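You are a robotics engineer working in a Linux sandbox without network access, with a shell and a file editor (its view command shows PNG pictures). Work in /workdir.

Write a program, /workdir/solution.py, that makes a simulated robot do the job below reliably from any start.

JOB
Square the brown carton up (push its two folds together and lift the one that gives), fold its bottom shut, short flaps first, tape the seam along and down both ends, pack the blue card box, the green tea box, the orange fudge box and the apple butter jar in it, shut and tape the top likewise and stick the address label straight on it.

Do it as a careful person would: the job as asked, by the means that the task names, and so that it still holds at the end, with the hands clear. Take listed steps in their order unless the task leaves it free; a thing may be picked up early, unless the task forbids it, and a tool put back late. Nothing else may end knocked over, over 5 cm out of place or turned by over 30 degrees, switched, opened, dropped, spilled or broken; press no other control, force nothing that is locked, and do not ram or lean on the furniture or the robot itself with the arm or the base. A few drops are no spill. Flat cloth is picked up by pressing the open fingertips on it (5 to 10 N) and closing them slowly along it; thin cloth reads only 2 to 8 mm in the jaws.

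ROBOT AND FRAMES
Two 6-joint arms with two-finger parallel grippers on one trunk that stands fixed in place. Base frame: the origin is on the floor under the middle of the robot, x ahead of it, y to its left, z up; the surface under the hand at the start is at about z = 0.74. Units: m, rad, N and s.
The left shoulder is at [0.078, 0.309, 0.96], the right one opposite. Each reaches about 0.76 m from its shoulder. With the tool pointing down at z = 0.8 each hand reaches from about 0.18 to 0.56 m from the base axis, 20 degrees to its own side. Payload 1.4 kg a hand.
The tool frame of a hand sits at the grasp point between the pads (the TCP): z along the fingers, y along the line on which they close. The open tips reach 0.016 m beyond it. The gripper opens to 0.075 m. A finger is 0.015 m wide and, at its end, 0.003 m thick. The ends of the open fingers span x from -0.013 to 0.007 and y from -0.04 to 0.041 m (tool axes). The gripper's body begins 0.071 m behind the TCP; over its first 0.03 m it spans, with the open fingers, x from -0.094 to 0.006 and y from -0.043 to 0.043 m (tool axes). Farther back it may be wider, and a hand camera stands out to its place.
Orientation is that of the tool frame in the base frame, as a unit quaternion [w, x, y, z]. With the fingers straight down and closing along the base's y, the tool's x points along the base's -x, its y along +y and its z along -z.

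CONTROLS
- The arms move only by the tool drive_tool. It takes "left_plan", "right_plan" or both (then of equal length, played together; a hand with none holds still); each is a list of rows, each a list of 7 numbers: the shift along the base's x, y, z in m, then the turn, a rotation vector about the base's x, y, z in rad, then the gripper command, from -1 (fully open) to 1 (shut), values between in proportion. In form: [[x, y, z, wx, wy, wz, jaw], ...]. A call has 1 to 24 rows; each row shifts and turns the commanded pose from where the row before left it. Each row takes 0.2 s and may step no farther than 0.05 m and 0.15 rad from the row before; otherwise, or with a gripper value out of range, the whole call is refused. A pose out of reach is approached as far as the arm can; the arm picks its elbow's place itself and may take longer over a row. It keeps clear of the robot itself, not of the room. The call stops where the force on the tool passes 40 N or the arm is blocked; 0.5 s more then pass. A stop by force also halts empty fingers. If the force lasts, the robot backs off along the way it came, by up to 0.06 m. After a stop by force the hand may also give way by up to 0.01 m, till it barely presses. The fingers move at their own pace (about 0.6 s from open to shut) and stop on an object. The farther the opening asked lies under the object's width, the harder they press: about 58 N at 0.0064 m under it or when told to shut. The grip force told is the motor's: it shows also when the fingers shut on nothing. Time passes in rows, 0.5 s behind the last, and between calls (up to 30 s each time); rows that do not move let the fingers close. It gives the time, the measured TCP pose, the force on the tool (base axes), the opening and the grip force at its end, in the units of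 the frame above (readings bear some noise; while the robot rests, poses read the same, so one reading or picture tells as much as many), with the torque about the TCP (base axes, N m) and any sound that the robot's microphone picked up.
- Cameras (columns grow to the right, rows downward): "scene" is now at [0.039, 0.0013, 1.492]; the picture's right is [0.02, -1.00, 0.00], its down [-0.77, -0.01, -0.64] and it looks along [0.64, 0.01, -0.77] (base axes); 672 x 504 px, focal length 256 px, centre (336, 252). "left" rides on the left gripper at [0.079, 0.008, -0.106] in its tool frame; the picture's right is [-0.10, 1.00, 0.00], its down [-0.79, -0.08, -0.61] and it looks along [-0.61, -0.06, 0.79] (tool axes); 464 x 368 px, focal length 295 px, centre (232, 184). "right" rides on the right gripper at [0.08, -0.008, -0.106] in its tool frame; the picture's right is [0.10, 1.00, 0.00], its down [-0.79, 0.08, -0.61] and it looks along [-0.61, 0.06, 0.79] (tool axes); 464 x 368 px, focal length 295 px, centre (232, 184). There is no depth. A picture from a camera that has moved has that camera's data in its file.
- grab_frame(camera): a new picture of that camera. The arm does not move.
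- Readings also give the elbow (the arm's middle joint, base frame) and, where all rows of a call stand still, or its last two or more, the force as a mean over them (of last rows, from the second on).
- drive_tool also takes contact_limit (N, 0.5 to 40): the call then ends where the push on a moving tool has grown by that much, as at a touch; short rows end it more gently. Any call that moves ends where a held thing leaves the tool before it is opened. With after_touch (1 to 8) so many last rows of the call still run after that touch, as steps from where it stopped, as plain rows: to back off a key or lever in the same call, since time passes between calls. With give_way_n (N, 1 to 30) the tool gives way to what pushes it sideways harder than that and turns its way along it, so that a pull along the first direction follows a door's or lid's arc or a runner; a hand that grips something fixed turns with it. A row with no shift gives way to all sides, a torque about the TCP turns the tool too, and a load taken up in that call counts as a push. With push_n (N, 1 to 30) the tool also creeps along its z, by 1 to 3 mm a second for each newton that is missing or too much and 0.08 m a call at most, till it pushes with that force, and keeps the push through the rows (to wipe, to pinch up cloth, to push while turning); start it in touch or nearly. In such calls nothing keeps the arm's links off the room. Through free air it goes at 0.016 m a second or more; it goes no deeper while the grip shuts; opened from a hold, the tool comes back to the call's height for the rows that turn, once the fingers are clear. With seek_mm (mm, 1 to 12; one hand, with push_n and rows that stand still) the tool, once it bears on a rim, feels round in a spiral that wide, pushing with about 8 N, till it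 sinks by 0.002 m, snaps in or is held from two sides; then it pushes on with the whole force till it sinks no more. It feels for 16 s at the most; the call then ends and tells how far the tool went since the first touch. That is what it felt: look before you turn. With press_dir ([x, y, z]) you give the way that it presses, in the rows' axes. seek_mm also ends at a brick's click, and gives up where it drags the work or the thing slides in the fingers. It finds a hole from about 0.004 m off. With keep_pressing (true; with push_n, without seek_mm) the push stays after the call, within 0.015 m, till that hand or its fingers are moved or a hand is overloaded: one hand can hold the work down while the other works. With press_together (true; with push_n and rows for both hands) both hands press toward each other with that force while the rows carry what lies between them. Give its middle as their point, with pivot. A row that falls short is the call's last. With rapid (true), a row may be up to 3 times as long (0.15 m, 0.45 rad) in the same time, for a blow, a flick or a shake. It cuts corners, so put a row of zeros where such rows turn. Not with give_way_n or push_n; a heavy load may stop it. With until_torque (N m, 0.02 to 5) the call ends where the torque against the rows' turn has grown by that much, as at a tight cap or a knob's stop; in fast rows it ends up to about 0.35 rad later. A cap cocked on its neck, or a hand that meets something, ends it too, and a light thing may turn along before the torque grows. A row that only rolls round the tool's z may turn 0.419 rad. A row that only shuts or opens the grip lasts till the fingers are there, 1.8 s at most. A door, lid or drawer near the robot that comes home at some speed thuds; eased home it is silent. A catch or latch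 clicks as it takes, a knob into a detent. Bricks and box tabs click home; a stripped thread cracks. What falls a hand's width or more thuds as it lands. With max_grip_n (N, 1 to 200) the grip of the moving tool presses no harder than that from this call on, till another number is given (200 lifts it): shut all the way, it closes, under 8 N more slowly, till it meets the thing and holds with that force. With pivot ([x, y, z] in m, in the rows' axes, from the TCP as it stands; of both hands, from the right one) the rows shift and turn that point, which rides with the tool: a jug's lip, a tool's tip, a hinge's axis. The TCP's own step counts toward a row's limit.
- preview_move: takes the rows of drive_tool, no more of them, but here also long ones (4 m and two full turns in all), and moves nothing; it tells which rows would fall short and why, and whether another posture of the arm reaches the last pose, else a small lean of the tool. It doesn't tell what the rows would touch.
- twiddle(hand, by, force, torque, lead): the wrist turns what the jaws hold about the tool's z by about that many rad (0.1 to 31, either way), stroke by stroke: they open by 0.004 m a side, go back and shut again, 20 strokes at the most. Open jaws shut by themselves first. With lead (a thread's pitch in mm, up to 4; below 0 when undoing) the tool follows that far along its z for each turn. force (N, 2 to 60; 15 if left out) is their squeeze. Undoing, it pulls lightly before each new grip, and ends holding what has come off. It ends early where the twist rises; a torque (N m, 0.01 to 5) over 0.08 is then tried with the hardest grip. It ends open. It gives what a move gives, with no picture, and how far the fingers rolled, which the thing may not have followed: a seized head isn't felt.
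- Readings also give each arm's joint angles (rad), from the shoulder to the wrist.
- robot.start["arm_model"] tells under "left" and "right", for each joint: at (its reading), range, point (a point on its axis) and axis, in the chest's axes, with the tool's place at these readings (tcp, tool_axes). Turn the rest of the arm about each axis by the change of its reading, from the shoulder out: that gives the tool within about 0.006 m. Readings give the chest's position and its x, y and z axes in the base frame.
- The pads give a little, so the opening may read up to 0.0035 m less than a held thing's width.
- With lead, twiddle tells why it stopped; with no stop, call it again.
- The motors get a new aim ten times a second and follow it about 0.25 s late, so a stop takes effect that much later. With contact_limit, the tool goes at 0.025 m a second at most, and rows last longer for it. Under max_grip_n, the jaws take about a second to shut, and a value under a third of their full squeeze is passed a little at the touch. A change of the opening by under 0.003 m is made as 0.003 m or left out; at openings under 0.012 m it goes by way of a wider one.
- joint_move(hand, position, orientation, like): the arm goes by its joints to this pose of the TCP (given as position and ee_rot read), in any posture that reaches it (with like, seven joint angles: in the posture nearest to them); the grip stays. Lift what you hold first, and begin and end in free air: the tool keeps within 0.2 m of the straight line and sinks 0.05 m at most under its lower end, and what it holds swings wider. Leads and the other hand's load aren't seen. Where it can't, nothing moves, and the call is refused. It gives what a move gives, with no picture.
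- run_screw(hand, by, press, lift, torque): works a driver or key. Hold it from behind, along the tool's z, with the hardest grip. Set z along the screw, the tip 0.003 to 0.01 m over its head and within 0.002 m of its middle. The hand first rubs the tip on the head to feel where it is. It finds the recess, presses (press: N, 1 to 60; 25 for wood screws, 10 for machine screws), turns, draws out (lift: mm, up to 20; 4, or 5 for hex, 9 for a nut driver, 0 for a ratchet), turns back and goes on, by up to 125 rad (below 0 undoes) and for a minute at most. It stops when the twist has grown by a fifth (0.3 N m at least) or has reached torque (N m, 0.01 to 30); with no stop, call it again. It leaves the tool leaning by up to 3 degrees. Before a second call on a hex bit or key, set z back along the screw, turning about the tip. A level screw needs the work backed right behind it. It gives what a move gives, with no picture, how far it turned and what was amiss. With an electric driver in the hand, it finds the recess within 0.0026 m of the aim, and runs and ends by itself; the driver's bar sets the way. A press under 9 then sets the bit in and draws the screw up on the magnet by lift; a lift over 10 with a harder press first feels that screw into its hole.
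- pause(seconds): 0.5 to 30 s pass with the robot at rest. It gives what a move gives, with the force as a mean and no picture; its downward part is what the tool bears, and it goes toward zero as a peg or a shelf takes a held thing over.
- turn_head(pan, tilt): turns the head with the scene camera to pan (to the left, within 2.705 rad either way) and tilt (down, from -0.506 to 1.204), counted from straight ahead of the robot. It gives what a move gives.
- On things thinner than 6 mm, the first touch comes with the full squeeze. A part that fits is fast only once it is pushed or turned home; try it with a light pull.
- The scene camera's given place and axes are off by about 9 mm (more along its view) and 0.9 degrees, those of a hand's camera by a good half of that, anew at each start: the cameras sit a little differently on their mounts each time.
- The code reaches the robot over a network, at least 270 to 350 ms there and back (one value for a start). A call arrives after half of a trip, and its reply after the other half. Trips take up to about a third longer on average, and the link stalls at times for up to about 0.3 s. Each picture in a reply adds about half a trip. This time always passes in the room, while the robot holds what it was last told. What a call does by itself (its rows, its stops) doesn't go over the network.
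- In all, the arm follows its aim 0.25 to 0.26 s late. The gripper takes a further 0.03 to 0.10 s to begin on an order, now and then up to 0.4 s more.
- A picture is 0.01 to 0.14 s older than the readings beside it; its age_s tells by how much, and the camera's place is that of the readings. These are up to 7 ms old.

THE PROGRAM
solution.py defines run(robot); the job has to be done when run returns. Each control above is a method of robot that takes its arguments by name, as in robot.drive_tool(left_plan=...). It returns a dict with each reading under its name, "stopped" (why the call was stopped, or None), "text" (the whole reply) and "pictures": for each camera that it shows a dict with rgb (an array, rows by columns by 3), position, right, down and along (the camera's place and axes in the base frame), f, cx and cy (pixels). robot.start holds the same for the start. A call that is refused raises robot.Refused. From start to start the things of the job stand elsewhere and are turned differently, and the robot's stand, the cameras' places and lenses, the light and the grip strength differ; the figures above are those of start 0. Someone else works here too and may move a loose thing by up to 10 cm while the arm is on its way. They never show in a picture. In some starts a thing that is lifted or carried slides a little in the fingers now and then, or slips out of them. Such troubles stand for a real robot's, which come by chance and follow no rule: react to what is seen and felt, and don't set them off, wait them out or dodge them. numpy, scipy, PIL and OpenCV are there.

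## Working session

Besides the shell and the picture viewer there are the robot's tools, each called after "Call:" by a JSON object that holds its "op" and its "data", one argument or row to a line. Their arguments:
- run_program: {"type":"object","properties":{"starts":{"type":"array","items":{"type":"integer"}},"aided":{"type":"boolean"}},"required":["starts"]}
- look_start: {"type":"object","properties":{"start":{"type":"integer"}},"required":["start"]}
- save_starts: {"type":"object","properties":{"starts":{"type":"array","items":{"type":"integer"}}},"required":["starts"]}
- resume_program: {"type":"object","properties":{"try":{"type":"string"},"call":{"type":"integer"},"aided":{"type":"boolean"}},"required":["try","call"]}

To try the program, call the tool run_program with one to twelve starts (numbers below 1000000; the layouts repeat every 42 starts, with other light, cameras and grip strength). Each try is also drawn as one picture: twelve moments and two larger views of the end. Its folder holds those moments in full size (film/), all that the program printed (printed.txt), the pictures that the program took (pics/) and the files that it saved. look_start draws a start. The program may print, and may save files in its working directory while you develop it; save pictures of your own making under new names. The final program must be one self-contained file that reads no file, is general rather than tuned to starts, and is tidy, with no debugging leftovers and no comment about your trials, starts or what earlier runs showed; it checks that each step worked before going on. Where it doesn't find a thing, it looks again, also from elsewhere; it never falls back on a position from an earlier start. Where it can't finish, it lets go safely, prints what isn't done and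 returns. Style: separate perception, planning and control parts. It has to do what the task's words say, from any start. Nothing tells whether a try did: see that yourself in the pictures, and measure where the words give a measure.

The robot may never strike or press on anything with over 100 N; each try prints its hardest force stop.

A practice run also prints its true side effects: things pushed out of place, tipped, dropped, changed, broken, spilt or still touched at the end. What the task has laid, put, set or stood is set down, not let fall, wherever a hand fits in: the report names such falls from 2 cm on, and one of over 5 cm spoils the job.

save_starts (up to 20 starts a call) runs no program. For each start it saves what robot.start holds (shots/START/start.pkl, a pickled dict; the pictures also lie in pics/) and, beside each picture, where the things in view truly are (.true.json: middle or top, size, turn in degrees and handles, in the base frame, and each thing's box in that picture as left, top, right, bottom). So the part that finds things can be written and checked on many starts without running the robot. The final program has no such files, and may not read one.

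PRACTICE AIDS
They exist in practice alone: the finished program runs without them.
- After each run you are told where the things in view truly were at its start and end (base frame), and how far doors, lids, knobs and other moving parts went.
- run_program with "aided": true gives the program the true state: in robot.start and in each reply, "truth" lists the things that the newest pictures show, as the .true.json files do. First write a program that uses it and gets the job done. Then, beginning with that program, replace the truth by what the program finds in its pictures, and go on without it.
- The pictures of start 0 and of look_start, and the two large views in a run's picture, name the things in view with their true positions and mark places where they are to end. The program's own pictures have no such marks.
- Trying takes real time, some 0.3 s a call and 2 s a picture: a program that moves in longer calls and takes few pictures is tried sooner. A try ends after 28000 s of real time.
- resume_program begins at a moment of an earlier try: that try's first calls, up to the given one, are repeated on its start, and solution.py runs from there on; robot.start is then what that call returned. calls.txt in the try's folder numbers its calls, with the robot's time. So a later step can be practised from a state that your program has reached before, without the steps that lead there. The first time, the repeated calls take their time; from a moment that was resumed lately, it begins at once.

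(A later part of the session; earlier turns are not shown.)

Call:
{"op": "run_program", "data": {
  "starts": [42,43,44,46,47,49,50,51,53,54,56,57],
  "aided": true
}}

```text
start 42: the program ran to its end; ended at 260 s after 79 calls; force stops 0; side effects: none; picture: runs/093_start42/film.png
truly, at the start (base frame, m): brown carton middle [0.487, -0.219, 0.742], turned -97.0 degrees; blue card box middle [0.436, -0.005, 0.75], turned 36.0 degrees; brown carton inside top [0.443, -0.213, 0.823], turned -97.0 degrees; green tea box middle [0.46, 0.165, 0.759], turned 30.0 degrees; orange fudge box middle [0.564, 0.06, 0.755], turned -81.0 degrees; apple butter jar middle [0.575, 0.272, 0.764], turned -55.0 degrees; address label middle [0.712, 0.038, 0.815], turned -98.0 degrees; brown carton left bottom flap middle [0.404, -0.178, 0.748], turned to 0.0 degrees (shut 90.0, open 0.0); brown carton front bottom flap middle [0.397, -0.207, 0.742], turned to 0.0 degrees (shut 90.0, open 0.0); brown carton back bottom flap middle [0.376, -0.365, 0.751], turned to 0.0 degrees (shut 90.0, open 0.0); brown carton left wall middle [0.491, -0.189, 0.748], turned to 2.0 degrees (shut 90.0, open 0.0); brown carton back wall middle [0.467, -0.377, 0.751], turned to 178.0 degrees (shut 90.0, open 0.0); brown carton left top flap middle [0.578, -0.2, 0.748], turned to 0.0 degrees (shut 90.0, open 0.0); brown carton front top flap middle [0.578, -0.23, 0.742], turned to 0.0 degrees (shut 90.0, open 0.0); brown carton back top flap middle [0.557, -0.389, 0.751], turned to 0.0 degrees (shut 90.0, open 0.0)
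truly, at the end (base frame, m): brown carton middle [0.487, -0.219, 0.742], turned -97.0 degrees; blue card box middle [0.436, -0.005, 0.75], turned 36.0 degrees; brown carton inside top [0.443, -0.213, 0.823], turned -97.0 degrees; green tea box middle [0.46, 0.165, 0.759], turned 30.0 degrees; orange fudge box middle [0.564, 0.06, 0.755], turned -81.0 degrees; apple butter jar middle [0.575, 0.272, 0.764], turned -55.0 degrees; address label middle [0.712, 0.038, 0.815], turned -98.0 degrees
truly, parts that move: brown carton left bottom flap turns from 90 (shut) to 0 (open) degrees: 0 at the start, 0 to 0 on the way, 0 at the end; brown carton front bottom flap turns from 90 (shut) to 0 (open) degrees: 0 at the start, 0 to 0 on the way, 0 at the end; brown carton back bottom flap turns from 90 (shut) to 0 (open) degrees: 0 at the start, 0 to 0 on the way, 0 at the end; brown carton left wall turns from 90 (shut) to 0 (open) degrees: 2 at the start, 2 to 2 on the way, 2 at the end; brown carton back wall turns from 90 (shut) to 0 (open) degrees: 178 at the start, 178 to 178 on the way, 178 at the end; brown carton left top flap turns from 90 (shut) to 0 (open) degrees: 0 at the start, 0 to 0 on the way, 0 at the end; brown carton front top flap turns from 90 (shut) to 0 (open) degrees: 0 at the start, 0 to 0 on the way, 0 at the end; brown carton back top flap turns from 90 (shut) to 0 (open) degrees: 0 at the start, 0 to 0 on the way, 0 at the end
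@56 Trying to make room: moved.
@65 Trying to make room: moved.
@74 Trying to make room: moved.
@79 Not done: make room; square the carton; stand it bottom up; fold the bottom shut; tape the bottom; lay it on its side; stand it upright; pack the blue card box; pack the green tea box; pack the orange fudge box; pack the apple butter jar; fold the top shut; tape the top; stick the label on; put the tape gun back.

start 43: the program ran to its end; ended at 1636 s after 794 calls; force stops 0; side effects: none; picture: runs/093_start43/film.png
truly, at the start (base frame, m): blue card box middle [0.244, 0.107, 0.75], turned -179.0 degrees; brown carton inside top [0.325, -0.12, 0.823], turned -90.0 degrees; green tea box middle [0.381, 0.152, 0.759], turned -2.0 degrees; orange fudge box middle [0.44, 0.25, 0.755], turned 19.0 degrees; apple butter jar middle [0.415, 0.077, 0.764], turned -105.0 degrees; address label middle [0.515, 0.14, 0.815], turned -90.0 degrees; brown carton left bottom flap middle [0.283, -0.09, 0.748], turned to 0.0 degrees (shut 90.0, open 0.0); brown carton front bottom flap middle [0.279, -0.12, 0.742], turned to 0.0 degrees (shut 90.0, open 0.0); brown carton left wall middle [0.37, -0.09, 0.748], turned to 2.0 degrees (shut 90.0, open 0.0); brown carton left top flap middle [0.457, -0.09, 0.748], turned to 0.0 degrees (shut 90.0, open 0.0); brown carton back bottom flap middle [0.279, -0.28, 0.751], turned to 0.0 degrees (shut 90.0, open 0.0); brown carton front top flap middle [0.461, -0.12, 0.742], turned to 0.0 degrees (shut 90.0, open 0.0); brown carton back wall middle [0.37, -0.28, 0.751], turned to 178.0 degrees (shut 90.0, open 0.0); brown carton back top flap middle [0.461, -0.28, 0.751], turned to 0.0 degrees (shut 90.0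, open 0.0); label feeder middle [0.541, 0.14, 0.777], turned -90.0 degrees; leaflet middle [0.709, -0.22, 0.873], turned -90.0 degrees
truly, at the end (base frame, m): apple butter jar middle [0.467, -0.15, 0.791], turned -120.0 degrees; address label middle [0.408, -0.186, 0.845], turned -151.0 degrees; red tape gun middle [0.385, -0.538, 0.769], turned 13.0 degrees
truly, parts that move: brown carton left bottom flap turns from 90 (shut) to 0 (open) degrees: 0 at the start, 0 to 113.1 on the way, 89.7 at the end; brown carton front bottom flap turns from 90 (shut) to 0 (open) degrees: 0 at the start, -4.3 to 90.7 on the way, 90 at the end; brown carton left wall turns from 90 (shut) to 0 (open) degrees: 2 at the start, 2 to 135 on the way, 88.4 at the end; brown carton left top flap turns from 90 (shut) to 0 (open) degrees: 0 at the start, -2.5 to 106.8 on the way, 89.9 at the end; brown carton back bottom flap turns from 90 (shut) to 0 (open) degrees: 0 at the start, -4.3 to 90.3 on the way, 90 at the end; brown carton front top flap turns from 90 (shut) to 0 (open) degrees: 0 at the start, -2 to 90.3 on the way, 90.2 at the end; brown carton back wall turns from 90 (shut) to 0 (open) degrees: 178 at the start, 45 to 178 on the way, 91.6 at the end; brown carton back top flap turns from 90 (shut) to 0 (open) degrees: 0 at the start, -1.7 to 90.4 on the way, 90.2 at the end
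@794 The carton is packed, taped and labelled.

start 44: the program ran to its end; ended at 350 s after 119 calls; force stops 0; side effects: none; picture: runs/093_start44/film.png
truly, at the start (base frame, m): brown carton middle [0.465, -0.143, 0.742], turned -97.0 degrees; blue card box middle [0.394, 0.15, 0.75], turned 123.0 degrees; brown carton inside top [0.421, -0.137, 0.823], turned -97.0 degrees; green tea box middle [0.422, 0.303, 0.759], turned 22.0 degrees; orange fudge box middle [0.514, 0.112, 0.755], turned -155.0 degrees; apple butter jar middle [0.563, 0.23, 0.764], turned 166.0 degrees; address label middle [0.672, 0.128, 0.815], turned -122.0 degrees; brown carton left bottom flap middle [0.382, -0.102, 0.748], turned to 0.0 degrees (shut 90.0, open 0.0); brown carton front bottom flap middle [0.375, -0.131, 0.742], turned to 0.0 degrees (shut 90.0, open 0.0); brown carton left wall middle [0.469, -0.113, 0.748], turned to 2.0 degrees (shut 90.0, open 0.0); brown carton back bottom flap middle [0.354, -0.29, 0.751], turned to 0.0 degrees (shut 90.0, open 0.0); brown carton back wall middle [0.445, -0.301, 0.751], turned to 178.0 degrees (shut 90.0, open 0.0); brown carton left top flap middle [0.556, -0.124, 0.748], turned to 0.0 degrees (shut 90.0, open 0.0); brown carton front top flap middle [0.556, -0.154, 0.742], turned to 0.0 degrees (shut 90.0, open 0.0); brown carton back top flap middle [0.535, -0.313, 0.751], turned to 0.0 degrees (shut 90.0, open 0.0); label feeder middle [0.694, 0.114, 0.777], turned -122.0 degrees
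truly, at the end (base frame, m): brown carton middle [0.501, -0.07, 0.742], turned -78.0 degrees; blue card box middle [0.394, 0.15, 0.75], turned 123.0 degrees; brown carton inside top [0.458, -0.08, 0.823], turned -78.0 degrees; green tea box middle [0.422, 0.303, 0.759], turned 22.0 degrees; orange fudge box middle [0.513, 0.114, 0.755], turned -158.0 degrees; apple butter jar middle [0.563, 0.23, 0.764], turned 166.0 degrees; address label middle [0.672, 0.128, 0.815], turned -122.0 degrees
truly, parts that move: brown carton left bottom flap turns from 90 (shut) to 0 (open) degrees: 0 at the start, -0.9 to 11.2 on the way, -0.8 at the end; brown carton front bottom flap turns from 90 (shut) to 0 (open) degrees: 0 at the start, -5.3 to 0.1 on the way, -0 at the end; brown carton left wall turns from 90 (shut) to 0 (open) degrees: 2 at the start, 2 to 50.7 on the way, 21.8 at the end; brown carton back bottom flap turns from 90 (shut) to 0 (open) degrees: 0 at the start, -1 to 7.7 on the way, -0.9 at the end; brown carton back wall turns from 90 (shut) to 0 (open) degrees: 178 at the start, 129.3 to 178 on the way, 158.2 at the end; brown carton left top flap turns from 90 (shut) to 0 (open) degrees: 0 at the start, 0 to 0 on the way, 0 at the end; brown carton front top flap turns from 90 (shut) to 0 (open) degrees: 0 at the start, 0 to 2.3 on the way, 0.9 at the end; brown carton back top flap turns from 90 (shut) to 0 (open) degrees: 0 at the start, -0.3 to 0 on the way, -0.3 at the end
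@111 Trying to square the carton: the carton is not square.
@114 Trying to square the carton: the right hand has no room for the move.
@117 Trying to square the carton: the right hand has no room for the move.
@119 Not done: square the carton; stand it bottom up; fold the bottom shut; tape the bottom; lay it on its side; stand it upright; pack the blue card box; pack the green tea box; pack the orange fudge box; pack the apple butter jar; fold the top shut; tape the top; stick the label on; put the tape gun back.

start 46: the program ran to its end; ended at 641 s after 278 calls; force stops 0; side effects: care carton on the floor; care tea on the floor; picture: runs/093_start46/film.png
truly, at the start (base frame, m): brown carton middle [0.47, -0.136, 0.742], turned -78.0 degrees; blue card box middle [0.323, 0.049, 0.75], turned 89.0 degrees; brown carton inside top [0.427, -0.145, 0.823], turned -78.0 degrees; green tea box middle [0.36, 0.28, 0.759], turned -124.0 degrees; orange fudge box middle [0.621, 0.199, 0.755], turned -133.0 degrees; apple butter jar middle [0.417, 0.053, 0.764], turned -8.0 degrees; address label middle [0.629, 0.071, 0.815], turned -84.0 degrees; brown carton left bottom flap middle [0.379, -0.125, 0.748], turned to 0.0 degrees (shut 90.0, open 0.0); brown carton front bottom flap middle [0.381, -0.155, 0.742], turned to 0.0 degrees (shut 90.0, open 0.0); brown carton left wall middle [0.464, -0.107, 0.748], turned to 2.0 degrees (shut 90.0, open 0.0); brown carton back bottom flap middle [0.414, -0.312, 0.751], turned to 0.0 degrees (shut 90.0, open 0.0); brown carton back wall middle [0.504, -0.292, 0.751], turned to 178.0 degrees (shut 90.0, open 0.0); brown carton left top flap middle [0.55, -0.088, 0.748], turned to 0.0 degrees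 (shut 90.0, open 0.0); brown carton front top flap middle [0.56, -0.117, 0.742], turned to 0.0 degrees (shut 90.0, open 0.0); brown carton back top flap middle [0.593, -0.273, 0.751], turned to 0.0 degrees (shut 90.0, open 0.0); label feeder middle [0.655, 0.073, 0.777], turned -84.0 degrees
truly, at the end (base frame, m): brown carton middle [0.025, 0.348, 0.114], turned 137.0 degrees; blue card box middle [0.332, 0.35, 0.75], turned 139.0 degrees; orange fudge box middle [0.621, 0.199, 0.755], turned -133.0 degrees; apple butter jar middle [0.546, 0.262, 0.764], turned 179.0 degrees; address label middle [0.629, 0.071, 0.815], turned -84.0 degrees
truly, parts that move: brown carton left bottom flap turns from 90 (shut) to 0 (open) degrees: 0 at the start, 0 to 113.7 on the way, 67.6 at the end; brown carton front bottom flap turns from 90 (shut) to 0 (open) degrees: 0 at the start, -2.6 to 18.7 on the way, 4 at the end; brown carton left wall turns from 90 (shut) to 0 (open) degrees: 2 at the start, 2 to 135 on the way, 89.3 at the end; brown carton back bottom flap turns from 90 (shut) to 0 (open) degrees: 0 at the start, -3.9 to 2.6 on the way, -3.9 at the end; brown carton back wall turns from 90 (shut) to 0 (open) degrees: 178 at the start, 45 to 178 on the way, 90.7 at the end; brown carton left top flap turns from 90 (shut) to 0 (open) degrees: 0 at the start, 0 to 11.4 on the way, 1.4 at the end; brown carton front top flap turns from 90 (shut) to 0 (open) degrees: 0 at the start, -5.4 to 2.3 on the way, 1.3 at the end; brown carton back top flap turns from 90 (shut) to 0 (open) degrees: 0 at the start, -6.7 to 15 on the way, 3.3 at the end
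@252 Trying to fold the bottom shut: the left hand met something.
@256 Getting the left hand clear: the left arm finds no free way.
@266 Trying to fold the bottom shut: not seen.
@276 Trying to fold the bottom shut: not seen.
@278 Not done: fold the bottom shut; tape the bottom; lay it on its side; stand it upright; pack the blue card box; pack the green tea box; pack the orange fudge box; pack the apple butter jar; fold the top shut; tape the top; stick the label on; put the tape gun back.

start 47: the program ran to its end; ended at 496 s after 194 calls; force stops 0; side effects: none; picture: runs/093_start47/film.png
truly, at the start (base frame, m): brown carton middle [0.44, -0.116, 0.742], turned -107.0 degrees; blue card box middle [0.323, 0.121, 0.75], turned -119.0 degrees; brown carton inside top [0.398, -0.103, 0.823], turned -107.0 degrees; green tea box middle [0.377, 0.307, 0.759], turned 168.0 degrees; orange fudge box middle [0.481, 0.25, 0.755], turned -106.0 degrees; apple butter jar middle [0.423, 0.156, 0.764], turned 43.0 degrees; address label middle [0.622, 0.143, 0.815], turned -112.0 degrees; brown carton left bottom flap middle [0.366, -0.062, 0.748], turned to 0.0 degrees (shut 90.0, open 0.0); brown carton front bottom flap middle [0.353, -0.089, 0.742], turned to 0.0 degrees (shut 90.0, open 0.0); brown carton left wall middle [0.449, -0.088, 0.748], turned to 2.0 degrees (shut 90.0, open 0.0); brown carton back bottom flap middle [0.306, -0.242, 0.751], turned to 0.0 degrees (shut 90.0, open 0.0); brown carton back wall middle [0.393, -0.269, 0.751], turned to 178.0 degrees (shut 90.0, open 0.0); brown carton left top flap middle [0.533, -0.114, 0.748], turned to 0.0 degrees (shut 90.0, open 0.0); brown carton front top flap middle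 [0.528, -0.143, 0.742], turned to 0.0 degrees (shut 90.0, open 0.0); brown carton back top flap middle [0.48, -0.296, 0.751], turned to 0.0 degrees (shut 90.0, open 0.0); label feeder middle [0.646, 0.133, 0.777], turned -112.0 degrees
truly, at the end (base frame, m): brown carton middle [0.512, -0.05, 0.742], turned -86.0 degrees; blue card box middle [0.323, 0.121, 0.75], turned -119.0 degrees; brown carton inside top [0.467, -0.053, 0.824], turned -86.0 degrees; green tea box middle [0.377, 0.307, 0.759], turned 168.0 degrees; orange fudge box middle [0.481, 0.25, 0.755], turned -106.0 degrees; apple butter jar middle [0.423, 0.156, 0.764], turned 43.0 degrees; address label middle [0.622, 0.143, 0.815], turned -112.0 degrees
truly, parts that move: brown carton left bottom flap turns from 90 (shut) to 0 (open) degrees: 0 at the start, -1.1 to 10.1 on the way, -1.1 at the end; brown carton front bottom flap turns from 90 (shut) to 0 (open) degrees: 0 at the start, -4.5 to 0 on the way, -0 at the end; brown carton left wall turns from 90 (shut) to 0 (open) degrees: 2 at the start, 2 to 51.2 on the way, 13.9 at the end; brown carton back bottom flap turns from 90 (shut) to 0 (open) degrees: 0 at the start, -1.7 to 0.7 on the way, -0.7 at the end; brown carton back wall turns from 90 (shut) to 0 (open) degrees: 178 at the start, 128.8 to 178 on the way, 166.1 at the end; brown carton left top flap turns from 90 (shut) to 0 (open) degrees: 0 at the start, 0 to 0.3 on the way, 0.3 at the end; brown carton front top flap turns from 90 (shut) to 0 (open) degrees: 0 at the start, 0 to 1.3 on the way, 0.6 at the end; brown carton back top flap turns from 90 (shut) to 0 (open) degrees: 0 at the start, 0 to 0 on the way, 0 at the end
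@126 Trying to square the carton: the carton is not square.
@179 Trying to square the carton: stopped in row 9 (right hand): the arm was blocked (hand on something outside); the commanded pose is now the measured one.
@192 Trying to square the carton: not seen.
@194 Not done: square the carton; stand it bottom up; fold the bottom shut; tape the bottom; lay it on its side; stand it upright; pack the blue card box; pack the green tea box; pack the orange fudge box; pack the apple butter jar; fold the top shut; tape the top; stick the label on; put the tape gun back.

start 49: the program ran to its end; ended at 407 s after 159 calls; force stops 0; side effects: none; picture: runs/093_start49/film.png
truly, at the start (base frame, m): brown carton middle [0.326, -0.112, 0.742], turned -71.0 degrees; blue card box middle [0.367, 0.098, 0.75], turned 35.0 degrees; brown carton inside top [0.284, -0.126, 0.823], turned -71.0 degrees; green tea box middle [0.297, 0.271, 0.759], turned -112.0 degrees; orange fudge box middle [0.534, 0.233, 0.755], turned -102.0 degrees; apple butter jar middle [0.48, 0.069, 0.764], turned 149.0 degrees; address label middle [0.618, 0.142, 0.815], turned -89.0 degrees; brown carton left wall middle [0.316, -0.083, 0.748], turned to 2.0 degrees (shut 90.0, open 0.0); brown carton left bottom flap middle [0.234, -0.112, 0.748], turned to 0.0 degrees (shut 90.0, open 0.0); brown carton left top flap middle [0.399, -0.055, 0.748], turned to 0.0 degrees (shut 90.0, open 0.0); brown carton front bottom flap middle [0.24, -0.142, 0.742], turned to 0.0 degrees (shut 90.0, open 0.0); brown carton front top flap middle [0.412, -0.082, 0.742], turned to 0.0 degrees (shut 90.0, open 0.0); brown carton back wall middle [0.378, -0.263, 0.751], turned to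 178.0 degrees (shut 90.0, open 0.0); brown carton back bottom flap middle [0.292, -0.293, 0.751], turned to 0.0 degrees (shut 90.0, open 0.0); brown carton back top flap middle [0.465, -0.233, 0.751], turned to 0.0 degrees (shut 90.0, open 0.0); label feeder middle [0.644, 0.143, 0.777], turned -89.0 degrees
truly, at the end (base frame, m): blue card box middle [0.367, 0.098, 0.75], turned 35.0 degrees; green tea box middle [0.297, 0.271, 0.759], turned -112.0 degrees; orange fudge box middle [0.534, 0.233, 0.755], turned -102.0 degrees; apple butter jar middle [0.491, 0.102, 0.764], turned 149.0 degrees; address label middle [0.618, 0.142, 0.815], turned -89.0 degrees
truly, parts that move: brown carton left wall turns from 90 (shut) to 0 (open) degrees: 2 at the start, 2 to 135 on the way, 92.2 at the end; brown carton left bottom flap turns from 90 (shut) to 0 (open) degrees: 0 at the start, 0 to 8.4 on the way, 6.9 at the end; brown carton left top flap turns from 90 (shut) to 0 (open) degrees: 0 at the start, 0 to 0 on the way, 0 at the end; brown carton front bottom flap turns from 90 (shut) to 0 (open) degrees: 0 at the start, 0 to 0 on the way, -0 at the end; brown carton front top flap turns from 90 (shut) to 0 (open) degrees: 0 at the start, 0 to 0.7 on the way, 0.7 at the end; brown carton back wall turns from 90 (shut) to 0 (open) degrees: 178 at the start, 45 to 178 on the way, 87.8 at the end; brown carton back bottom flap turns from 90 (shut) to 0 (open) degrees: 0 at the start, -3.7 to 0 on the way, -1.3 at the end; brown carton back top flap turns from 90 (shut) to 0 (open) degrees: 0 at the start, 0 to 0 on the way, 0 at the end
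@151 Trying to stand it bottom up: the right hand has no reach for the move.
@154 Trying to stand it bottom up: the right hand has no reach for the move.
@157 Trying to stand it bottom up: the right hand has no reach for the move.
@159 Not done: stand it bottom up; fold the bottom shut; tape the bottom; lay it on its side; stand it upright; pack the blue card box; pack the green tea box; pack the orange fudge box; pack the apple butter jar; fold the top shut; tape the top; stick the label on; put the tape gun back.

start 50: the program ran to its end; ended at 608 s after 231 calls; force stops 0; side effects: none; picture: runs/093_start50/film.png
truly, at the start (base frame, m): blue card box middle [0.356, 0.027, 0.75], turned -87.0 degrees; brown carton inside top [0.335, -0.193, 0.823], turned -96.0 degrees; green tea box middle [0.272, 0.02, 0.759], turned 81.0 degrees; orange fudge box middle [0.424, 0.211, 0.755], turned 86.0 degrees; apple butter jar middle [0.453, 0.021, 0.764], turned -160.0 degrees; address label middle [0.564, 0.093, 0.815], turned -69.0 degrees; brown carton left bottom flap middle [0.295, -0.159, 0.748], turned to 0.0 degrees (shut 90.0, open 0.0); brown carton front bottom flap middle [0.288, -0.188, 0.742], turned to 0.0 degrees (shut 90.0, open 0.0); brown carton left wall middle [0.382, -0.168, 0.748], turned to 2.0 degrees (shut 90.0, open 0.0); brown carton back bottom flap middle [0.271, -0.347, 0.751], turned to 0.0 degrees (shut 90.0, open 0.0); brown carton back wall middle [0.361, -0.357, 0.751], turned to 178.0 degrees (shut 90.0, open 0.0); brown carton left top flap middle [0.469, -0.178, 0.748], turned to 0.0 degrees (shut 90.0, open 0.0); brown carton front top flap middle [0.47, -0.208, 0.742], turned to 0.0 degrees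 (shut 90.0, open 0.0); brown carton back top flap middle [0.452, -0.367, 0.751], turned to 0.0 degrees (shut 90.0, open 0.0); leaflet middle [0.696, -0.228, 0.873], turned -84.0 degrees
truly, at the end (base frame, m): brown carton middle [0.46, -0.163, 0.742], turned -99.0 degrees; blue card box middle [0.353, 0.118, 0.75], turned -43.0 degrees; brown carton inside top [0.416, -0.156, 0.824], turned -99.0 degrees; green tea box middle [0.27, 0.238, 0.759], turned 81.0 degrees; orange fudge box middle [0.424, 0.211, 0.755], turned 86.0 degrees; apple butter jar middle [0.529, 0.239, 0.764], turned -161.0 degrees; address label middle [0.564, 0.093, 0.815], turned -69.0 degrees; brown carton left bottom flap middle [0.39, -0.041, 0.824], turned to 6.4 degrees (shut 90.0, open 0.0); brown carton front bottom flap middle [0.37, -0.149, 0.742], turned to -0.0 degrees (shut 90.0, open 0.0); brown carton back bottom flap middle [0.371, -0.143, 0.906], turned to -1.3 degrees (shut 90.0, open 0.0); brown carton left wall middle [0.477, -0.049, 0.824], turned to 92.1 degrees (shut 90.0, open 0.0); brown carton right bottom flap middle [0.358, -0.257, 0.823], turned to 1.5 degrees (shut 90.0, open 0.0); brown carton back wall middle [0.461, -0.157, 0.905], turned to 87.9 degrees (shut 90.0, open 0.0); brown carton left top flap middle [0.564, -0.062, 0.824], turned to 0.1 degrees (shut 90.0, open 0.0); brown carton front top flap middle [0.55, -0.177, 0.742], turned to 0.3 degrees (shut 90.0, open 0.0); brown carton back top flap middle [0.551, -0.171, 0.905], turned to 0.0 degrees (shut 90.0, open 0.0)
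truly, parts that move: brown carton left bottom flap turns from 90 (shut) to 0 (open) degrees: 0 at the start, -6.1 to 12.6 on the way, 6.4 at the end; brown carton front bottom flap turns from 90 (shut) to 0 (open) degrees: 0 at the start, -1 to 0 on the way, -0 at the end; brown carton left wall turns from 90 (shut) to 0 (open) degrees: 2 at the start, 2 to 135 on the way, 92.1 at the end; brown carton back bottom flap turns from 90 (shut) to 0 (open) degrees: 0 at the start, -3.2 to 0.8 on the way, -1.3 at the end; brown carton back wall turns from 90 (shut) to 0 (open) degrees: 178 at the start, 45 to 178 on the way, 87.9 at the end; brown carton left top flap turns from 90 (shut) to 0 (open) degrees: 0 at the start, 0 to 0.1 on the way, 0.1 at the end; brown carton front top flap turns from 90 (shut) to 0 (open) degrees: 0 at the start, 0 to 0.5 on the way, 0.3 at the end; brown carton back top flap turns from 90 (shut) to 0 (open) degrees: 0 at the start, 0 to 0 on the way, 0 at the end
@168 ["left hand out of reach, approached as far as the arm can: row 3 (row 3: the arm would meet the robot's body; short by 0.01 m and 0.035 rad)"]
@168 Trying to square the carton: an arm fell short.
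@184 ["left hand out of reach, approached as far as the arm can: row 4 (row 4: the arm would meet the robot's body; short by 0.015 m and 0.035 rad)"]
@184 Trying to square the carton: an arm fell short.
@227 Trying to square the carton: the left arm finds no free way.
@231 ["left hand out of reach, approached as far as the arm can: row 1 (row 1: the arm would meet the robot's body; short by 0.014 m and 0.035 rad)"]
@231 Getting the left hand clear: an arm fell short.
@231 Not done: square the carton; stand it bottom up; fold the bottom shut; tape the bottom; lay it on its side; stand it upright; pack the blue card box; pack the green tea box; pack the orange fudge box; pack the apple butter jar; fold the top shut; tape the top; stick the label on; put the tape gun back.

start 51: the program ran to its end; ended at 687 s after 282 calls; force stops 0; side effects: none; picture: runs/093_start51/film.png
truly, at the start (base frame, m): blue card box middle [0.319, 0.279, 0.75], turned 4.0 degrees; brown carton inside top [0.342, -0.137, 0.823], turned -104.0 degrees; green tea box middle [0.251, 0.07, 0.759], turned 162.0 degrees; orange fudge box middle [0.422, 0.257, 0.755], turned -122.0 degrees; apple butter jar middle [0.559, 0.02, 0.764], turned 24.0 degrees; address label middle [0.515, 0.14, 0.815], turned -90.0 degrees; brown carton left bottom flap middle [0.307, -0.097, 0.748], turned to 0.0 degrees (shut 90.0, open 0.0); brown carton front bottom flap middle [0.296, -0.126, 0.742], turned to 0.0 degrees (shut 90.0, open 0.0); brown carton left wall middle [0.392, -0.118, 0.748], turned to 2.0 degrees (shut 90.0, open 0.0); brown carton back bottom flap middle [0.258, -0.281, 0.751], turned to 0.0 degrees (shut 90.0, open 0.0); brown carton back wall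 middle [0.346, -0.303, 0.751], turned to 178.0 degrees (shut 90.0, open 0.0); brown carton left top flap middle [0.477, -0.14, 0.748], turned to 0.0 degrees (shut 90.0, open 0.0); brown carton front top flap middle [0.474, -0.17, 0.742], turned to 0.0 degrees (shut 90.0, open 0.0); brown carton back top flap middle [0.435, -0.325, 0.751], turned to 0.0 degrees (shut 90.0, open 0.0); label feeder middle [0.541, 0.14, 0.777], turned -90.0 degrees; leaflet middle [0.709, -0.22, 0.873], turned -90.0 degrees
truly, at the end (base frame, m): brown carton middle [0.452, -0.142, 0.742], turned -101.0 degrees; blue card box middle [0.319, 0.279, 0.75], turned 4.0 degrees; green tea box middle [0.277, 0.119, 0.759], turned 162.0 degrees; orange fudge box middle [0.422, 0.257, 0.755], turned -122.0 degrees; apple butter jar middle [0.397, 0.14, 0.764], turned 27.0 degrees; address label middle [0.515, 0.14, 0.815], turned -90.0 degrees; red tape gun middle [0.398, -0.588, 0.769], turned 30.0 degrees
truly, parts that move: brown carton left bottom flap turns from 90 (shut) to 0 (open) degrees: 0 at the start, -0.4 to 0.8 on the way, 0.8 at the end; brown carton front bottom flap turns from 90 (shut) to 0 (open) degrees: 0 at the start, -0.4 to 0 on the way, -0 at the end; brown carton left wall turns from 90 (shut) to 0 (open) degrees: 2 at the start, 2 to 135 on the way, 92.7 at the end; brown carton back bottom flap turns from 90 (shut) to 0 (open) degrees: 0 at the start, -1.3 to 0.5 on the way, -1.2 at the end; brown carton back wall turns from 90 (shut) to 0 (open) degrees: 178 at the start, 45 to 178 on the way, 87.3 at the end; brown carton left top flap turns from 90 (shut) to 0 (open) degrees: 0 at the start, 0 to 0 on the way, -0 at the end; brown carton front top flap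 turns from 90 (shut) to 0 (open) degrees: 0 at the start, 0 to 0.5 on the way, 0.5 at the end; brown carton back top flap turns from 90 (shut) to 0 (open) degrees: 0 at the start, 0 to 0 on the way, 0 at the end
@176 Trying to square the carton: the carton is not square.
@214 Trying to square the carton: the carton is not square.
@274 Trying to stand it bottom up: the right hand has no reach for the move.
@277 Trying to stand it bottom up: the right hand has no reach for the move.
@280 Trying to stand it bottom up: the right hand has no reach for the move.
@282 Not done: stand it bottom up; fold the bottom shut; tape the bottom; lay it on its side; stand it upright; pack the blue card box; pack the green tea box; pack the orange fudge box; pack the apple butter jar; fold the top shut; tape the top; stick the label on; put the tape gun back.

start 53: the program ran to its end; ended at 1347 s after 645 calls; force stops 0; side effects: none; picture: runs/093_start53/film.png
truly, at the start (base frame, m): blue card box middle [0.27, 0.08, 0.75], turned 3.0 degrees; brown carton inside top [0.325, -0.12, 0.823], turned -90.0 degrees; green tea box middle [0.304, 0.257, 0.759], turned 120.0 degrees; orange fudge box middle [0.46, 0.26, 0.755], turned 13.0 degrees; apple butter jar middle [0.487, 0.031, 0.764], turned 107.0 degrees; address label middle [0.515, 0.14, 0.815], turned -90.0 degrees; brown carton left bottom flap middle [0.283, -0.09, 0.748], turned to 0.0 degrees (shut 90.0, open 0.0); brown carton front bottom flap middle [0.279, -0.12, 0.742], turned to 0.0 degrees (shut 90.0, open 0.0); brown carton left wall middle [0.37, -0.09, 0.748], turned to 2.0 degrees (shut 90.0, open 0.0); brown carton back bottom flap middle [0.279, -0.28, 0.751], turned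 to 0.0 degrees (shut 90.0, open 0.0); brown carton back wall middle [0.37, -0.28, 0.751], turned to 178.0 degrees (shut 90.0, open 0.0); brown carton left top flap middle [0.457, -0.09, 0.748], turned to 0.0 degrees (shut 90.0, open 0.0); brown carton front top flap middle [0.461, -0.12, 0.742], turned to 0.0 degrees (shut 90.0, open 0.0); brown carton back top flap middle [0.461, -0.28, 0.751], turned to 0.0 degrees (shut 90.0, open 0.0); label feeder middle [0.541, 0.14, 0.777], turned -90.0 degrees; leaflet middle [0.709, -0.22, 0.873], turned -90.0 degrees
truly, at the end (base frame, m): brown carton middle [0.521, -0.089, 0.792], turned -56.0 degrees; apple butter jar middle [0.478, -0.109, 0.791], turned 54.0 degrees; address label middle [0.515, 0.14, 0.815], turned -90.0 degrees; red tape gun middle [0.393, -0.574, 0.769], turned 22.0 degrees
truly, parts that move: brown carton left bottom flap turns from 90 (shut) to 0 (open) degrees: 0 at the start, 0 to 113.5 on the way, 89.7 at the end; brown carton front bottom flap turns from 90 (shut) to 0 (open) degrees: 0 at the start, -3.3 to 90.8 on the way, 90 at the end; brown carton left wall turns from 90 (shut) to 0 (open) degrees: 2 at the start, 2 to 135 on the way, 87.8 at the end; brown carton back bottom flap turns from 90 (shut) to 0 (open) degrees: 0 at the start, -4.1 to 90.3 on the way, 90 at the end; brown carton back wall turns from 90 (shut) to 0 (open) degrees: 178 at the start, 45 to 178 on the way, 92.2 at the end; brown carton left top flap turns from 90 (shut) to 0 (open) degrees: 0 at the start, -2.8 to 107.2 on the way, 88.5 at the end; brown carton front top flap turns from 90 (shut) to 0 (open) degrees: 0 at the start, -1.3 to 79.4 on the way, 41.1 at the end; brown carton back top flap turns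 from 90 (shut) to 0 (open) degrees: 0 at the start, -2.1 to 90.5 on the way, 53.2 at the end
@59 Trying to make room: the apple butter jar is not in the jaws.
@631 Trying to fold the top shut: the left hand met something.
@640 Trying to fold the top shut: the right hand has no reach for the move.
@643 Trying to fold the top shut: the right hand has no reach for the move.
@645 Not done: fold the top shut; tape the top; stick the label on; put the tape gun back.

start 54: the program ran to its end; ended at 349 s after 139 calls; force stops 0; side effects: none; picture: runs/093_start54/film.png
truly, at the start (base frame, m): blue card box middle [0.51, -0.11, 0.75], turned 143.0 degrees; brown carton inside top [0.437, -0.287, 0.823], turned -120.0 degrees; green tea box middle [0.405, 0.084, 0.759], turned 163.0 degrees; orange fudge box middle [0.585, 0.198, 0.755], turned 98.0 degrees; apple butter jar middle [0.568, 0.01, 0.764], turned 30.0 degrees; address label middle [0.66, 0.06, 0.815], turned -86.0 degrees; brown carton left bottom flap middle [0.415, -0.239, 0.748], turned to 0.0 degrees (shut 90.0, open 0.0); brown carton front bottom flap middle [0.397, -0.263, 0.742], turned to 0.0 degrees (shut 90.0, open 0.0); brown carton back bottom flap middle [0.317, -0.402, 0.751], turned to 0.0 degrees (shut 90.0, open 0.0); brown carton left wall middle [0.491, -0.283, 0.748], turned to 2.0 degrees (shut 90.0, open 0.0); brown carton back wall middle [0.396, -0.448, 0.751], turned to 178.0 degrees (shut 90.0, open 0.0); brown carton left top flap middle [0.566, -0.327, 0.748], turned to 0.0 degrees (shut 90.0, open 0.0); brown carton back top flap middle [0.475, -0.493, 0.751], turned to 0.0 degrees (shut 90.0, open 0.0); leaflet middle [0.749, -0.343, 0.873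], turned -101.0 degrees
truly, at the end (base frame, m): brown carton middle [0.485, -0.317, 0.742], turned -133.0 degrees; blue card box middle [0.452, 0.18, 0.75], turned 144.0 degrees; brown carton inside top [0.452, -0.286, 0.823], turned -133.0 degrees; green tea box middle [0.405, 0.084, 0.759], turned 163.0 degrees; orange fudge box middle [0.585, 0.198, 0.755], turned 98.0 degrees; apple butter jar middle [0.534, 0.082, 0.764], turned 27.0 degrees; address label middle [0.66, 0.06, 0.815], turned -86.0 degrees; red tape gun middle [0.352, -0.689, 0.769], turned 29.0 degrees
truly, parts that move: brown carton left bottom flap turns from 90 (shut) to 0 (open) degrees: 0 at the start, 0 to 0 on the way, 0 at the end; brown carton front bottom flap turns from 90 (shut) to 0 (open) degrees: 0 at the start, 0 to 0 on the way, 0 at the end; brown carton back bottom flap turns from 90 (shut) to 0 (open) degrees: 0 at the start, 0 to 0 on the way, 0 at the end; brown carton left wall turns from 90 (shut) to 0 (open) degrees: 2 at the start, 2 to 2 on the way, 2 at the end; brown carton back wall turns from 90 (shut) to 0 (open) degrees: 178 at the start, 178 to 178 on the way, 178 at the end; brown carton left top flap turns from 90 (shut) to 0 (open) degrees: 0 at the start, 0 to 0 on the way, 0 at the end; brown carton back top flap turns from 90 (shut) to 0 (open) degrees: 0 at the start, 0 to 0 on the way, 0 at the end; brown carton front top flap turns from 90 (shut) to 0 (open) degrees: 0 at the start, 0 to 0 on the way, 0 at the end
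@53 Trying to make room: moved.
@131 Trying to square the carton: the left hand has no reach for the move.
@134 Trying to square the carton: the left hand has no reach for the move.
@137 Trying to square the carton: the left hand has no reach for the move.
@139 Not done: square the carton; stand it bottom up; fold the bottom shut; tape the bottom; lay it on its side; stand it upright; pack the blue card box; pack the green tea box; pack the orange fudge box; pack the apple butter jar; fold the top shut; tape the top; stick the label on; put the tape gun back.

start 56: the program ran to its end; ended at 498 s after 197 calls; force stops 0; side effects: none; picture: runs/093_start56/film.png
truly, at the start (base frame, m): brown carton middle [0.345, -0.158, 0.742], turned -70.0 degrees; blue card box middle [0.288, 0.03, 0.75], turned -151.0 degrees; brown carton inside top [0.303, -0.174, 0.823], turned -70.0 degrees; green tea box middle [0.358, 0.162, 0.759], turned -135.0 degrees; orange fudge box middle [0.483, 0.127, 0.755], turned -87.0 degrees; apple butter jar middle [0.58, 0.149, 0.764], turned 160.0 degrees; address label middle [0.61, 0.021, 0.815], turned -98.0 degrees; brown carton left wall middle [0.335, -0.13, 0.748], turned to 2.0 degrees (shut 90.0, open 0.0); brown carton left bottom flap middle [0.253, -0.16, 0.748], turned to 0.0 degrees (shut 90.0, open 0.0); brown carton front bottom flap middle [0.26, -0.19, 0.742], turned to 0.0 degrees (shut 90.0, open 0.0); brown carton left top flap middle [0.417, -0.1, 0.748], turned to 0.0 degrees (shut 90.0, open 0.0); brown carton front top flap middle [0.431, -0.126, 0.742], turned to 0.0 degrees (shut 90.0, open 0.0); brown carton back wall middle [0.401, -0.308, 0.751], turned to 178.0 degrees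 (shut 90.0, open 0.0); brown carton back bottom flap middle [0.315, -0.34, 0.751], turned to 0.0 degrees (shut 90.0, open 0.0); brown carton back top flap middle [0.486, -0.276, 0.751], turned to 0.0 degrees (shut 90.0, open 0.0); label feeder middle [0.636, 0.017, 0.777], turned -98.0 degrees
truly, at the end (base frame, m): brown carton middle [0.241, 0.453, 0.131], turned 61.0 degrees; blue card box middle [0.493, 0.239, 0.75], turned 164.0 degrees; brown carton inside top [0.169, 0.492, 0.176], turned 61.0 degrees; green tea box middle [0.358, 0.162, 0.759], turned -135.0 degrees; orange fudge box middle [0.483, 0.127, 0.755], turned -87.0 degrees; apple butter jar middle [0.58, 0.149, 0.764], turned 160.0 degrees; address label middle [0.61, 0.021, 0.815], turned -99.0 degrees
truly, parts that move: brown carton left wall turns from 90 (shut) to 0 (open) degrees: 2 at the start, 2 to 127.6 on the way, 74.5 at the end; brown carton left bottom flap turns from 90 (shut) to 0 (open) degrees: 0 at the start, 0 to 27.6 on the way, 9.3 at the end; brown carton front bottom flap turns from 90 (shut) to 0 (open) degrees: 0 at the start, -7.4 to 0.7 on the way, -0.4 at the end; brown carton left top flap turns from 90 (shut) to 0 (open) degrees: 0 at the start, 0 to 23.9 on the way, 11.1 at the end; brown carton front top flap turns from 90 (shut) to 0 (open) degrees: 0 at the start, -0.9 to 2.4 on the way, -0.9 at the end; brown carton back wall turns from 90 (shut) to 0 (open) degrees: 178 at the start, 52.4 to 178 on the way, 105.5 at the end; brown carton back bottom flap turns from 90 (shut) to 0 (open) degrees: 0 at the start, -18.2 to 2.1 on the way, -9.4 at the end; brown carton back top flap turns from 90 (shut) to 0 (open) degrees: 0 at the start, -14 to 0 on the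 way, -1.2 at the end
@176 Trying to stand it bottom up: not seen.
@186 Trying to stand it bottom up: not seen.
@195 Trying to stand it bottom up: not seen.
@197 Not done: stand it bottom up; fold the bottom shut; tape the bottom; lay it on its side; stand it upright; pack the blue card box; pack the green tea box; pack the orange fudge box; pack the apple butter jar; fold the top shut; tape the top; stick the label on; put the tape gun back.

start 57: the program ran to its end; ended at 389 s after 146 calls; force stops 0; side effects: none; picture: runs/093_start57/film.png
truly, at the start (base frame, m): brown carton middle [0.421, -0.169, 0.742], turned -93.0 degrees; blue card box middle [0.357, 0.014, 0.75], turned -118.0 degrees; brown carton inside top [0.376, -0.167, 0.823], turned -93.0 degrees; green tea box middle [0.402, 0.16, 0.759], turned -46.0 degrees; orange fudge box middle [0.502, 0.206, 0.755], turned -103.0 degrees; apple butter jar middle [0.519, -0.004, 0.764], turned 96.0 degrees; address label middle [0.615, 0.09, 0.815], turned -90.0 degrees; brown carton front bottom flap middle [0.33, -0.165, 0.742], turned to 0.0 degrees (shut 90.0, open 0.0); brown carton left bottom flap middle [0.335, -0.135, 0.748], turned to 0.0 degrees (shut 90.0, open 0.0); brown carton back bottom flap middle [0.322, -0.325, 0.751], turned to 0.0 degrees (shut 90.0, open 0.0); brown carton left wall middle [0.422, -0.139, 0.748], turned to 2.0 degrees (shut 90.0, open 0.0); brown carton back wall middle [0.414, -0.329, 0.751], turned to 178.0 degrees (shut 90.0, open 0.0); brown carton front top flap middle [0.512, -0.173, 0.742], turned to 0.0 degrees (shut 90.0, open 0.0); brown carton left top flap middle [0.51, -0.143, 0.748], turned to 0.0 degrees (shut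 90.0, open 0.0); brown carton back top flap middle [0.505, -0.333, 0.751], turned to 0.0 degrees (shut 90.0, open 0.0); label feeder middle [0.641, 0.09, 0.777], turned -90.0 degrees
truly, at the end (base frame, m): blue card box middle [0.33, 0.062, 0.75], turned 152.0 degrees; green tea box middle [0.402, 0.16, 0.759], turned -46.0 degrees; orange fudge box middle [0.502, 0.206, 0.755], turned -103.0 degrees; apple butter jar middle [0.492, 0.078, 0.764], turned 95.0 degrees; address label middle [0.615, 0.09, 0.815], turned -90.0 degrees
truly, parts that move: brown carton front bottom flap turns from 90 (shut) to 0 (open) degrees: 0 at the start, 0 to 0 on the way, -0 at the end; brown carton left bottom flap turns from 90 (shut) to 0 (open) degrees: 0 at the start, 0 to 10.7 on the way, 8.5 at the end; brown carton back bottom flap turns from 90 (shut) to 0 (open) degrees: 0 at the start, -4.5 to 0 on the way, -1.3 at the end; brown carton left wall turns from 90 (shut) to 0 (open) degrees: 2 at the start, 2 to 135 on the way, 91.7 at the end; brown carton back wall turns from 90 (shut) to 0 (open) degrees: 178 at the start, 45 to 178 on the way, 88.3 at the end; brown carton front top flap turns from 90 (shut) to 0 (open) degrees: 0 at the start, 0 to 0.5 on the way, 0.5 at the end; brown carton left top flap turns from 90 (shut) to 0 (open) degrees: 0 at the start, 0 to 0 on the way, 0 at the end; brown carton back top flap turns from 90 (shut) to 0 (open) degrees: 0 at the start, 0 to 0 on the way, 0 at the end
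@135 Trying to square the carton: the left arm finds no free way.
@141 Trying to square the carton: the left arm finds no free way.
@144 Trying to square the carton: the left arm finds no free way.
@146 Not done: square the carton; stand it bottom up; fold the bottom shut; tape the bottom; lay it on its side; stand it upright; pack the blue card box; pack the green tea box; pack the orange fudge box; pack the apple butter jar; fold the top shut; tape the top; stick the label on; put the tape gun back.
```

```bash
cd /workdir
for s in 42 44 47 49 51 54 56 57 50; do echo "== $s"; grep -v "^Not done\|^#.*find" runs/093_start$s/log.txt | cut -c1-64 | grep -v "^ ~ apple\|^ c .* apple" | head -22 | tail -n +2; done
```

```text
== 42
# make room 52 159s
 c 56 orange MOVED 4,0,-0 
Trying to make room: moved.
 c 65 orange MOVED 4,-0,-1 
Trying to make room: moved.
 c 74 orange MOVED 4,0,-0 
Trying to make room: moved.
== 44
# make room 55 176s
# square the carton 72 237s
 C 465 -143 -7 ly s2 [0 0 0 0]  ~ -4,2,-0 
 C 502 -70 12 ly s20 [0 0 0 0]  ~ -3,0,0 s20
Trying to square the carton: the carton is not square.
 C 502 -70 12 ly s20 [0 0 0 0]  ~ -3,0,0 s20
Trying to square the carton: the right hand has no room for the 
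 C 502 -70 12 ly s20 [0 0 0 0]  ~ -3,0,0 s20
Trying to square the carton: the right hand has no room for the 
== 47
 C 441 -116 -17 ly s2 [0 0 0 0]  ~ -5,4,0 
# make room 52 161s
 c 56 tape g  -1,-7,0 
# square the carton 68 216s
 C 441 -116 -17 ly s2 [0 0 0 0]  ~ -5,4,0 
 c 73 carton  5,-4,-0 
 C 451 -131 -5 ly s2 [0 0 0 0]  ~ -6,3,-0 
 C 491 -64 9 ly s7 [0 0 0 0]  ~ -5,1,1 s7
Trying to square the carton: the carton is not square.
 C 491 -64 9 ly s7 [0 0 0 0]  ~ -5,1,1 s7
 C 453 -129 -7 ly s2 [0 0 0 0]  ~ -6,4,1 
 c 156 carton  6,-2,-0 
Trying to square the carton: stopped in row 9 (right hand): the 
 C 512 -50 4 ly s2 [0 0 0 0]  ~ none 
Trying to square the carton: not seen.
== 49
# make room 52 156s
 c 75 tape g  -11,-10,-3 
# square the carton 88 252s
 C 327 -111 19 ly s2 [0 0 0 0]  ~ -5,0,-0 
 C 426 -133 0 ly s2 [0 0 0 0]  ~ -5,0,0 
 C 452 -117 3 ly s92 [0 0 0 0]  ~ -5,0,-0 s92
# stand it bottom up 150 398s
 C 452 -117 3 ly s92 [0 0 0 0]  ~ -5,0,-0 
Trying to stand it bottom up: the right hand has no reach for th
 C 452 -117 3 ly s92 [0 0 0 0]  ~ -5,0,-0 
Trying to stand it bottom up: the right hand has no reach for th
 C 452 -117 3 ly s92 [0 0 0 0]  ~ -5,0,-0 
Trying to stand it bottom up: the right hand has no reach for th
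== 51
 C 386 -147 -14 ly s2 [0 0 0 0]  ~ -4,-0,-0 
# make room 52 144s
 ~ tape  8,14,5
 ~ tape  8,8,2
 c 107 tape g  -8,-8,-2 
 ~ tape  4,9,0
# square the carton 119 294s
 C 386 -147 -14 ly s2 [0 0 0 0]  ~ -4,1,0 
 C 426 -156 -5 ly s2 [0 0 0 0]  ~ -5,1,1 
 C 441 -159 -5 ly s-3 [0 0 0 0]  ~ -3,-3,2 s-3
Trying to square the carton: the carton is not square.
 C 441 -159 -5 ly s-3 [0 0 0 0]  ~ -3,-3,2 
 C 457 -165 -7 ly s-3 [0 0 0 0]  ~ -3,-4,1 s-3
Trying to square the carton: the carton is not square.
 C 457 -165 -7 ly s-3 [0 0 0 0]  ~ -3,-4,1 
 c 221 carton  3,5,-2 
 C 434 -149 -8 ly s2 [0 0 0 0]  ~ -4,-4,1 
 c 241 carton  3,5,-2 
 C 452 -142 -11 ly s91 [0 0 0 0]  ~ -3,7,0 s91
# stand it bottom up 273 677s
 C 452 -142 -11 ly s91 [0 0 0 0]  ~ -3,7,0 
== 54
 ~ orang -6,-5,3
 C 476 -308 -30 ly s2 [0 0 0 0]  ~ -6,0,1 
# make room 49 152s
Trying to make room: moved.
 ~ blue  -7,-1,1
 c 82 blue c  7,1,-1 
 ~ blue  -6,-2,0
 ~ tape  4,5,-2
# square the carton 130 340s
 C 485 -317 -43 ly s2 [0 0 0 0]  ~ -6,-1,1 
Trying to square the carton: the left hand has no reach for the 
 C 485 -317 -43 ly s2 [0 0 0 0]  ~ -6,-1,1 
Trying to square the carton: the left hand has no reach for the 
 C 485 -317 -43 ly s2 [0 0 0 0]  ~ -6,-1,1 
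Trying to square the carton: the left hand has no reach for the 
== 56
 C 345 -158 20 ly s2 [0 0 0 0]  ~ -6,-1,1 
# make room 51 157s
 c 77 tape g  -6,-9,-1 
# square the carton 89 257s
 C 345 -158 20 ly s2 [0 0 0 0]  ~ -6,-1,1 
 C 419 -155 -6 ly s2 [0 0 0 0]  ~ -6,0,0 
 C 442 -153 -7 ly s83 [0 2 0 0]  ~ -6,-3,-1 s83
# stand it bottom up 149 402s
 C 442 -153 -7 ly s83 [0 2 0 0]  ~ -6,-3,-1 
 c 154 carton  6,4,1 
 C 147 599 172 up s74 [-0 1 -9 9] res76 ~ none 
Trying to stand it bottom up: not seen.
 C 219 464 -29 ly s83 [0 0 0 0] res649 ~ none 
Trying to stand it bottom up: not seen.
 C 219 464 -29 ly s83 [0 0 0 0] res649 ~ none 
Trying to stand it bottom up: not seen.
== 57
# make room 51 150s
 c 92 tape g  -9,-13,-1 
# square the carton 102 277s
 C 421 -168 -3 ly s2 [0 0 0 0]  ~ -4,-0,1 
Trying to square the carton: the left arm finds no free way.
 C 441 -156 2 ly s92 [0 0 0 0]  ~ -4,1,-0 s92
Trying to square the carton: the left arm finds no free way.
 C 441 -156 2 ly s92 [0 0 0 0]  ~ -4,1,-0 s92
Trying to square the carton: the left arm finds no free way.
== 50
 C 380 -197 -6 ly s2 [0 0 0 0]  ~ -6,-2,1 
# make room 57 183s
 c 128 tape g  -6,-2,0 
 ~ tape  6,5,-2
# square the carton 140 382s
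 C 379 -197 -6 ly s2 [0 0 0 0]  ~ -6,-2,1 
 c 145 carton  6,2,-1 
 C 418 -174 -6 ly s2 [0 0 0 0]  ~ -5,0,1 
["left hand out of reach, approached as far as the arm can: row 
Trying to square the carton: an arm fell short.
 C 424 -174 -9 ly s2 [0 0 0 0]  ~ -6,1,0 
["left hand out of reach, approached as far as the arm can: row 
Trying to square the carton: an arm fell short.
 C 425 -173 -9 ly s2 [0 0 0 0]  ~ -5,0,-0 
Trying to square the carton: the left arm finds no free way.
["left hand out of reach, approached as far as the arm can: row 
Getting the left hand clear: an arm fell short.
```

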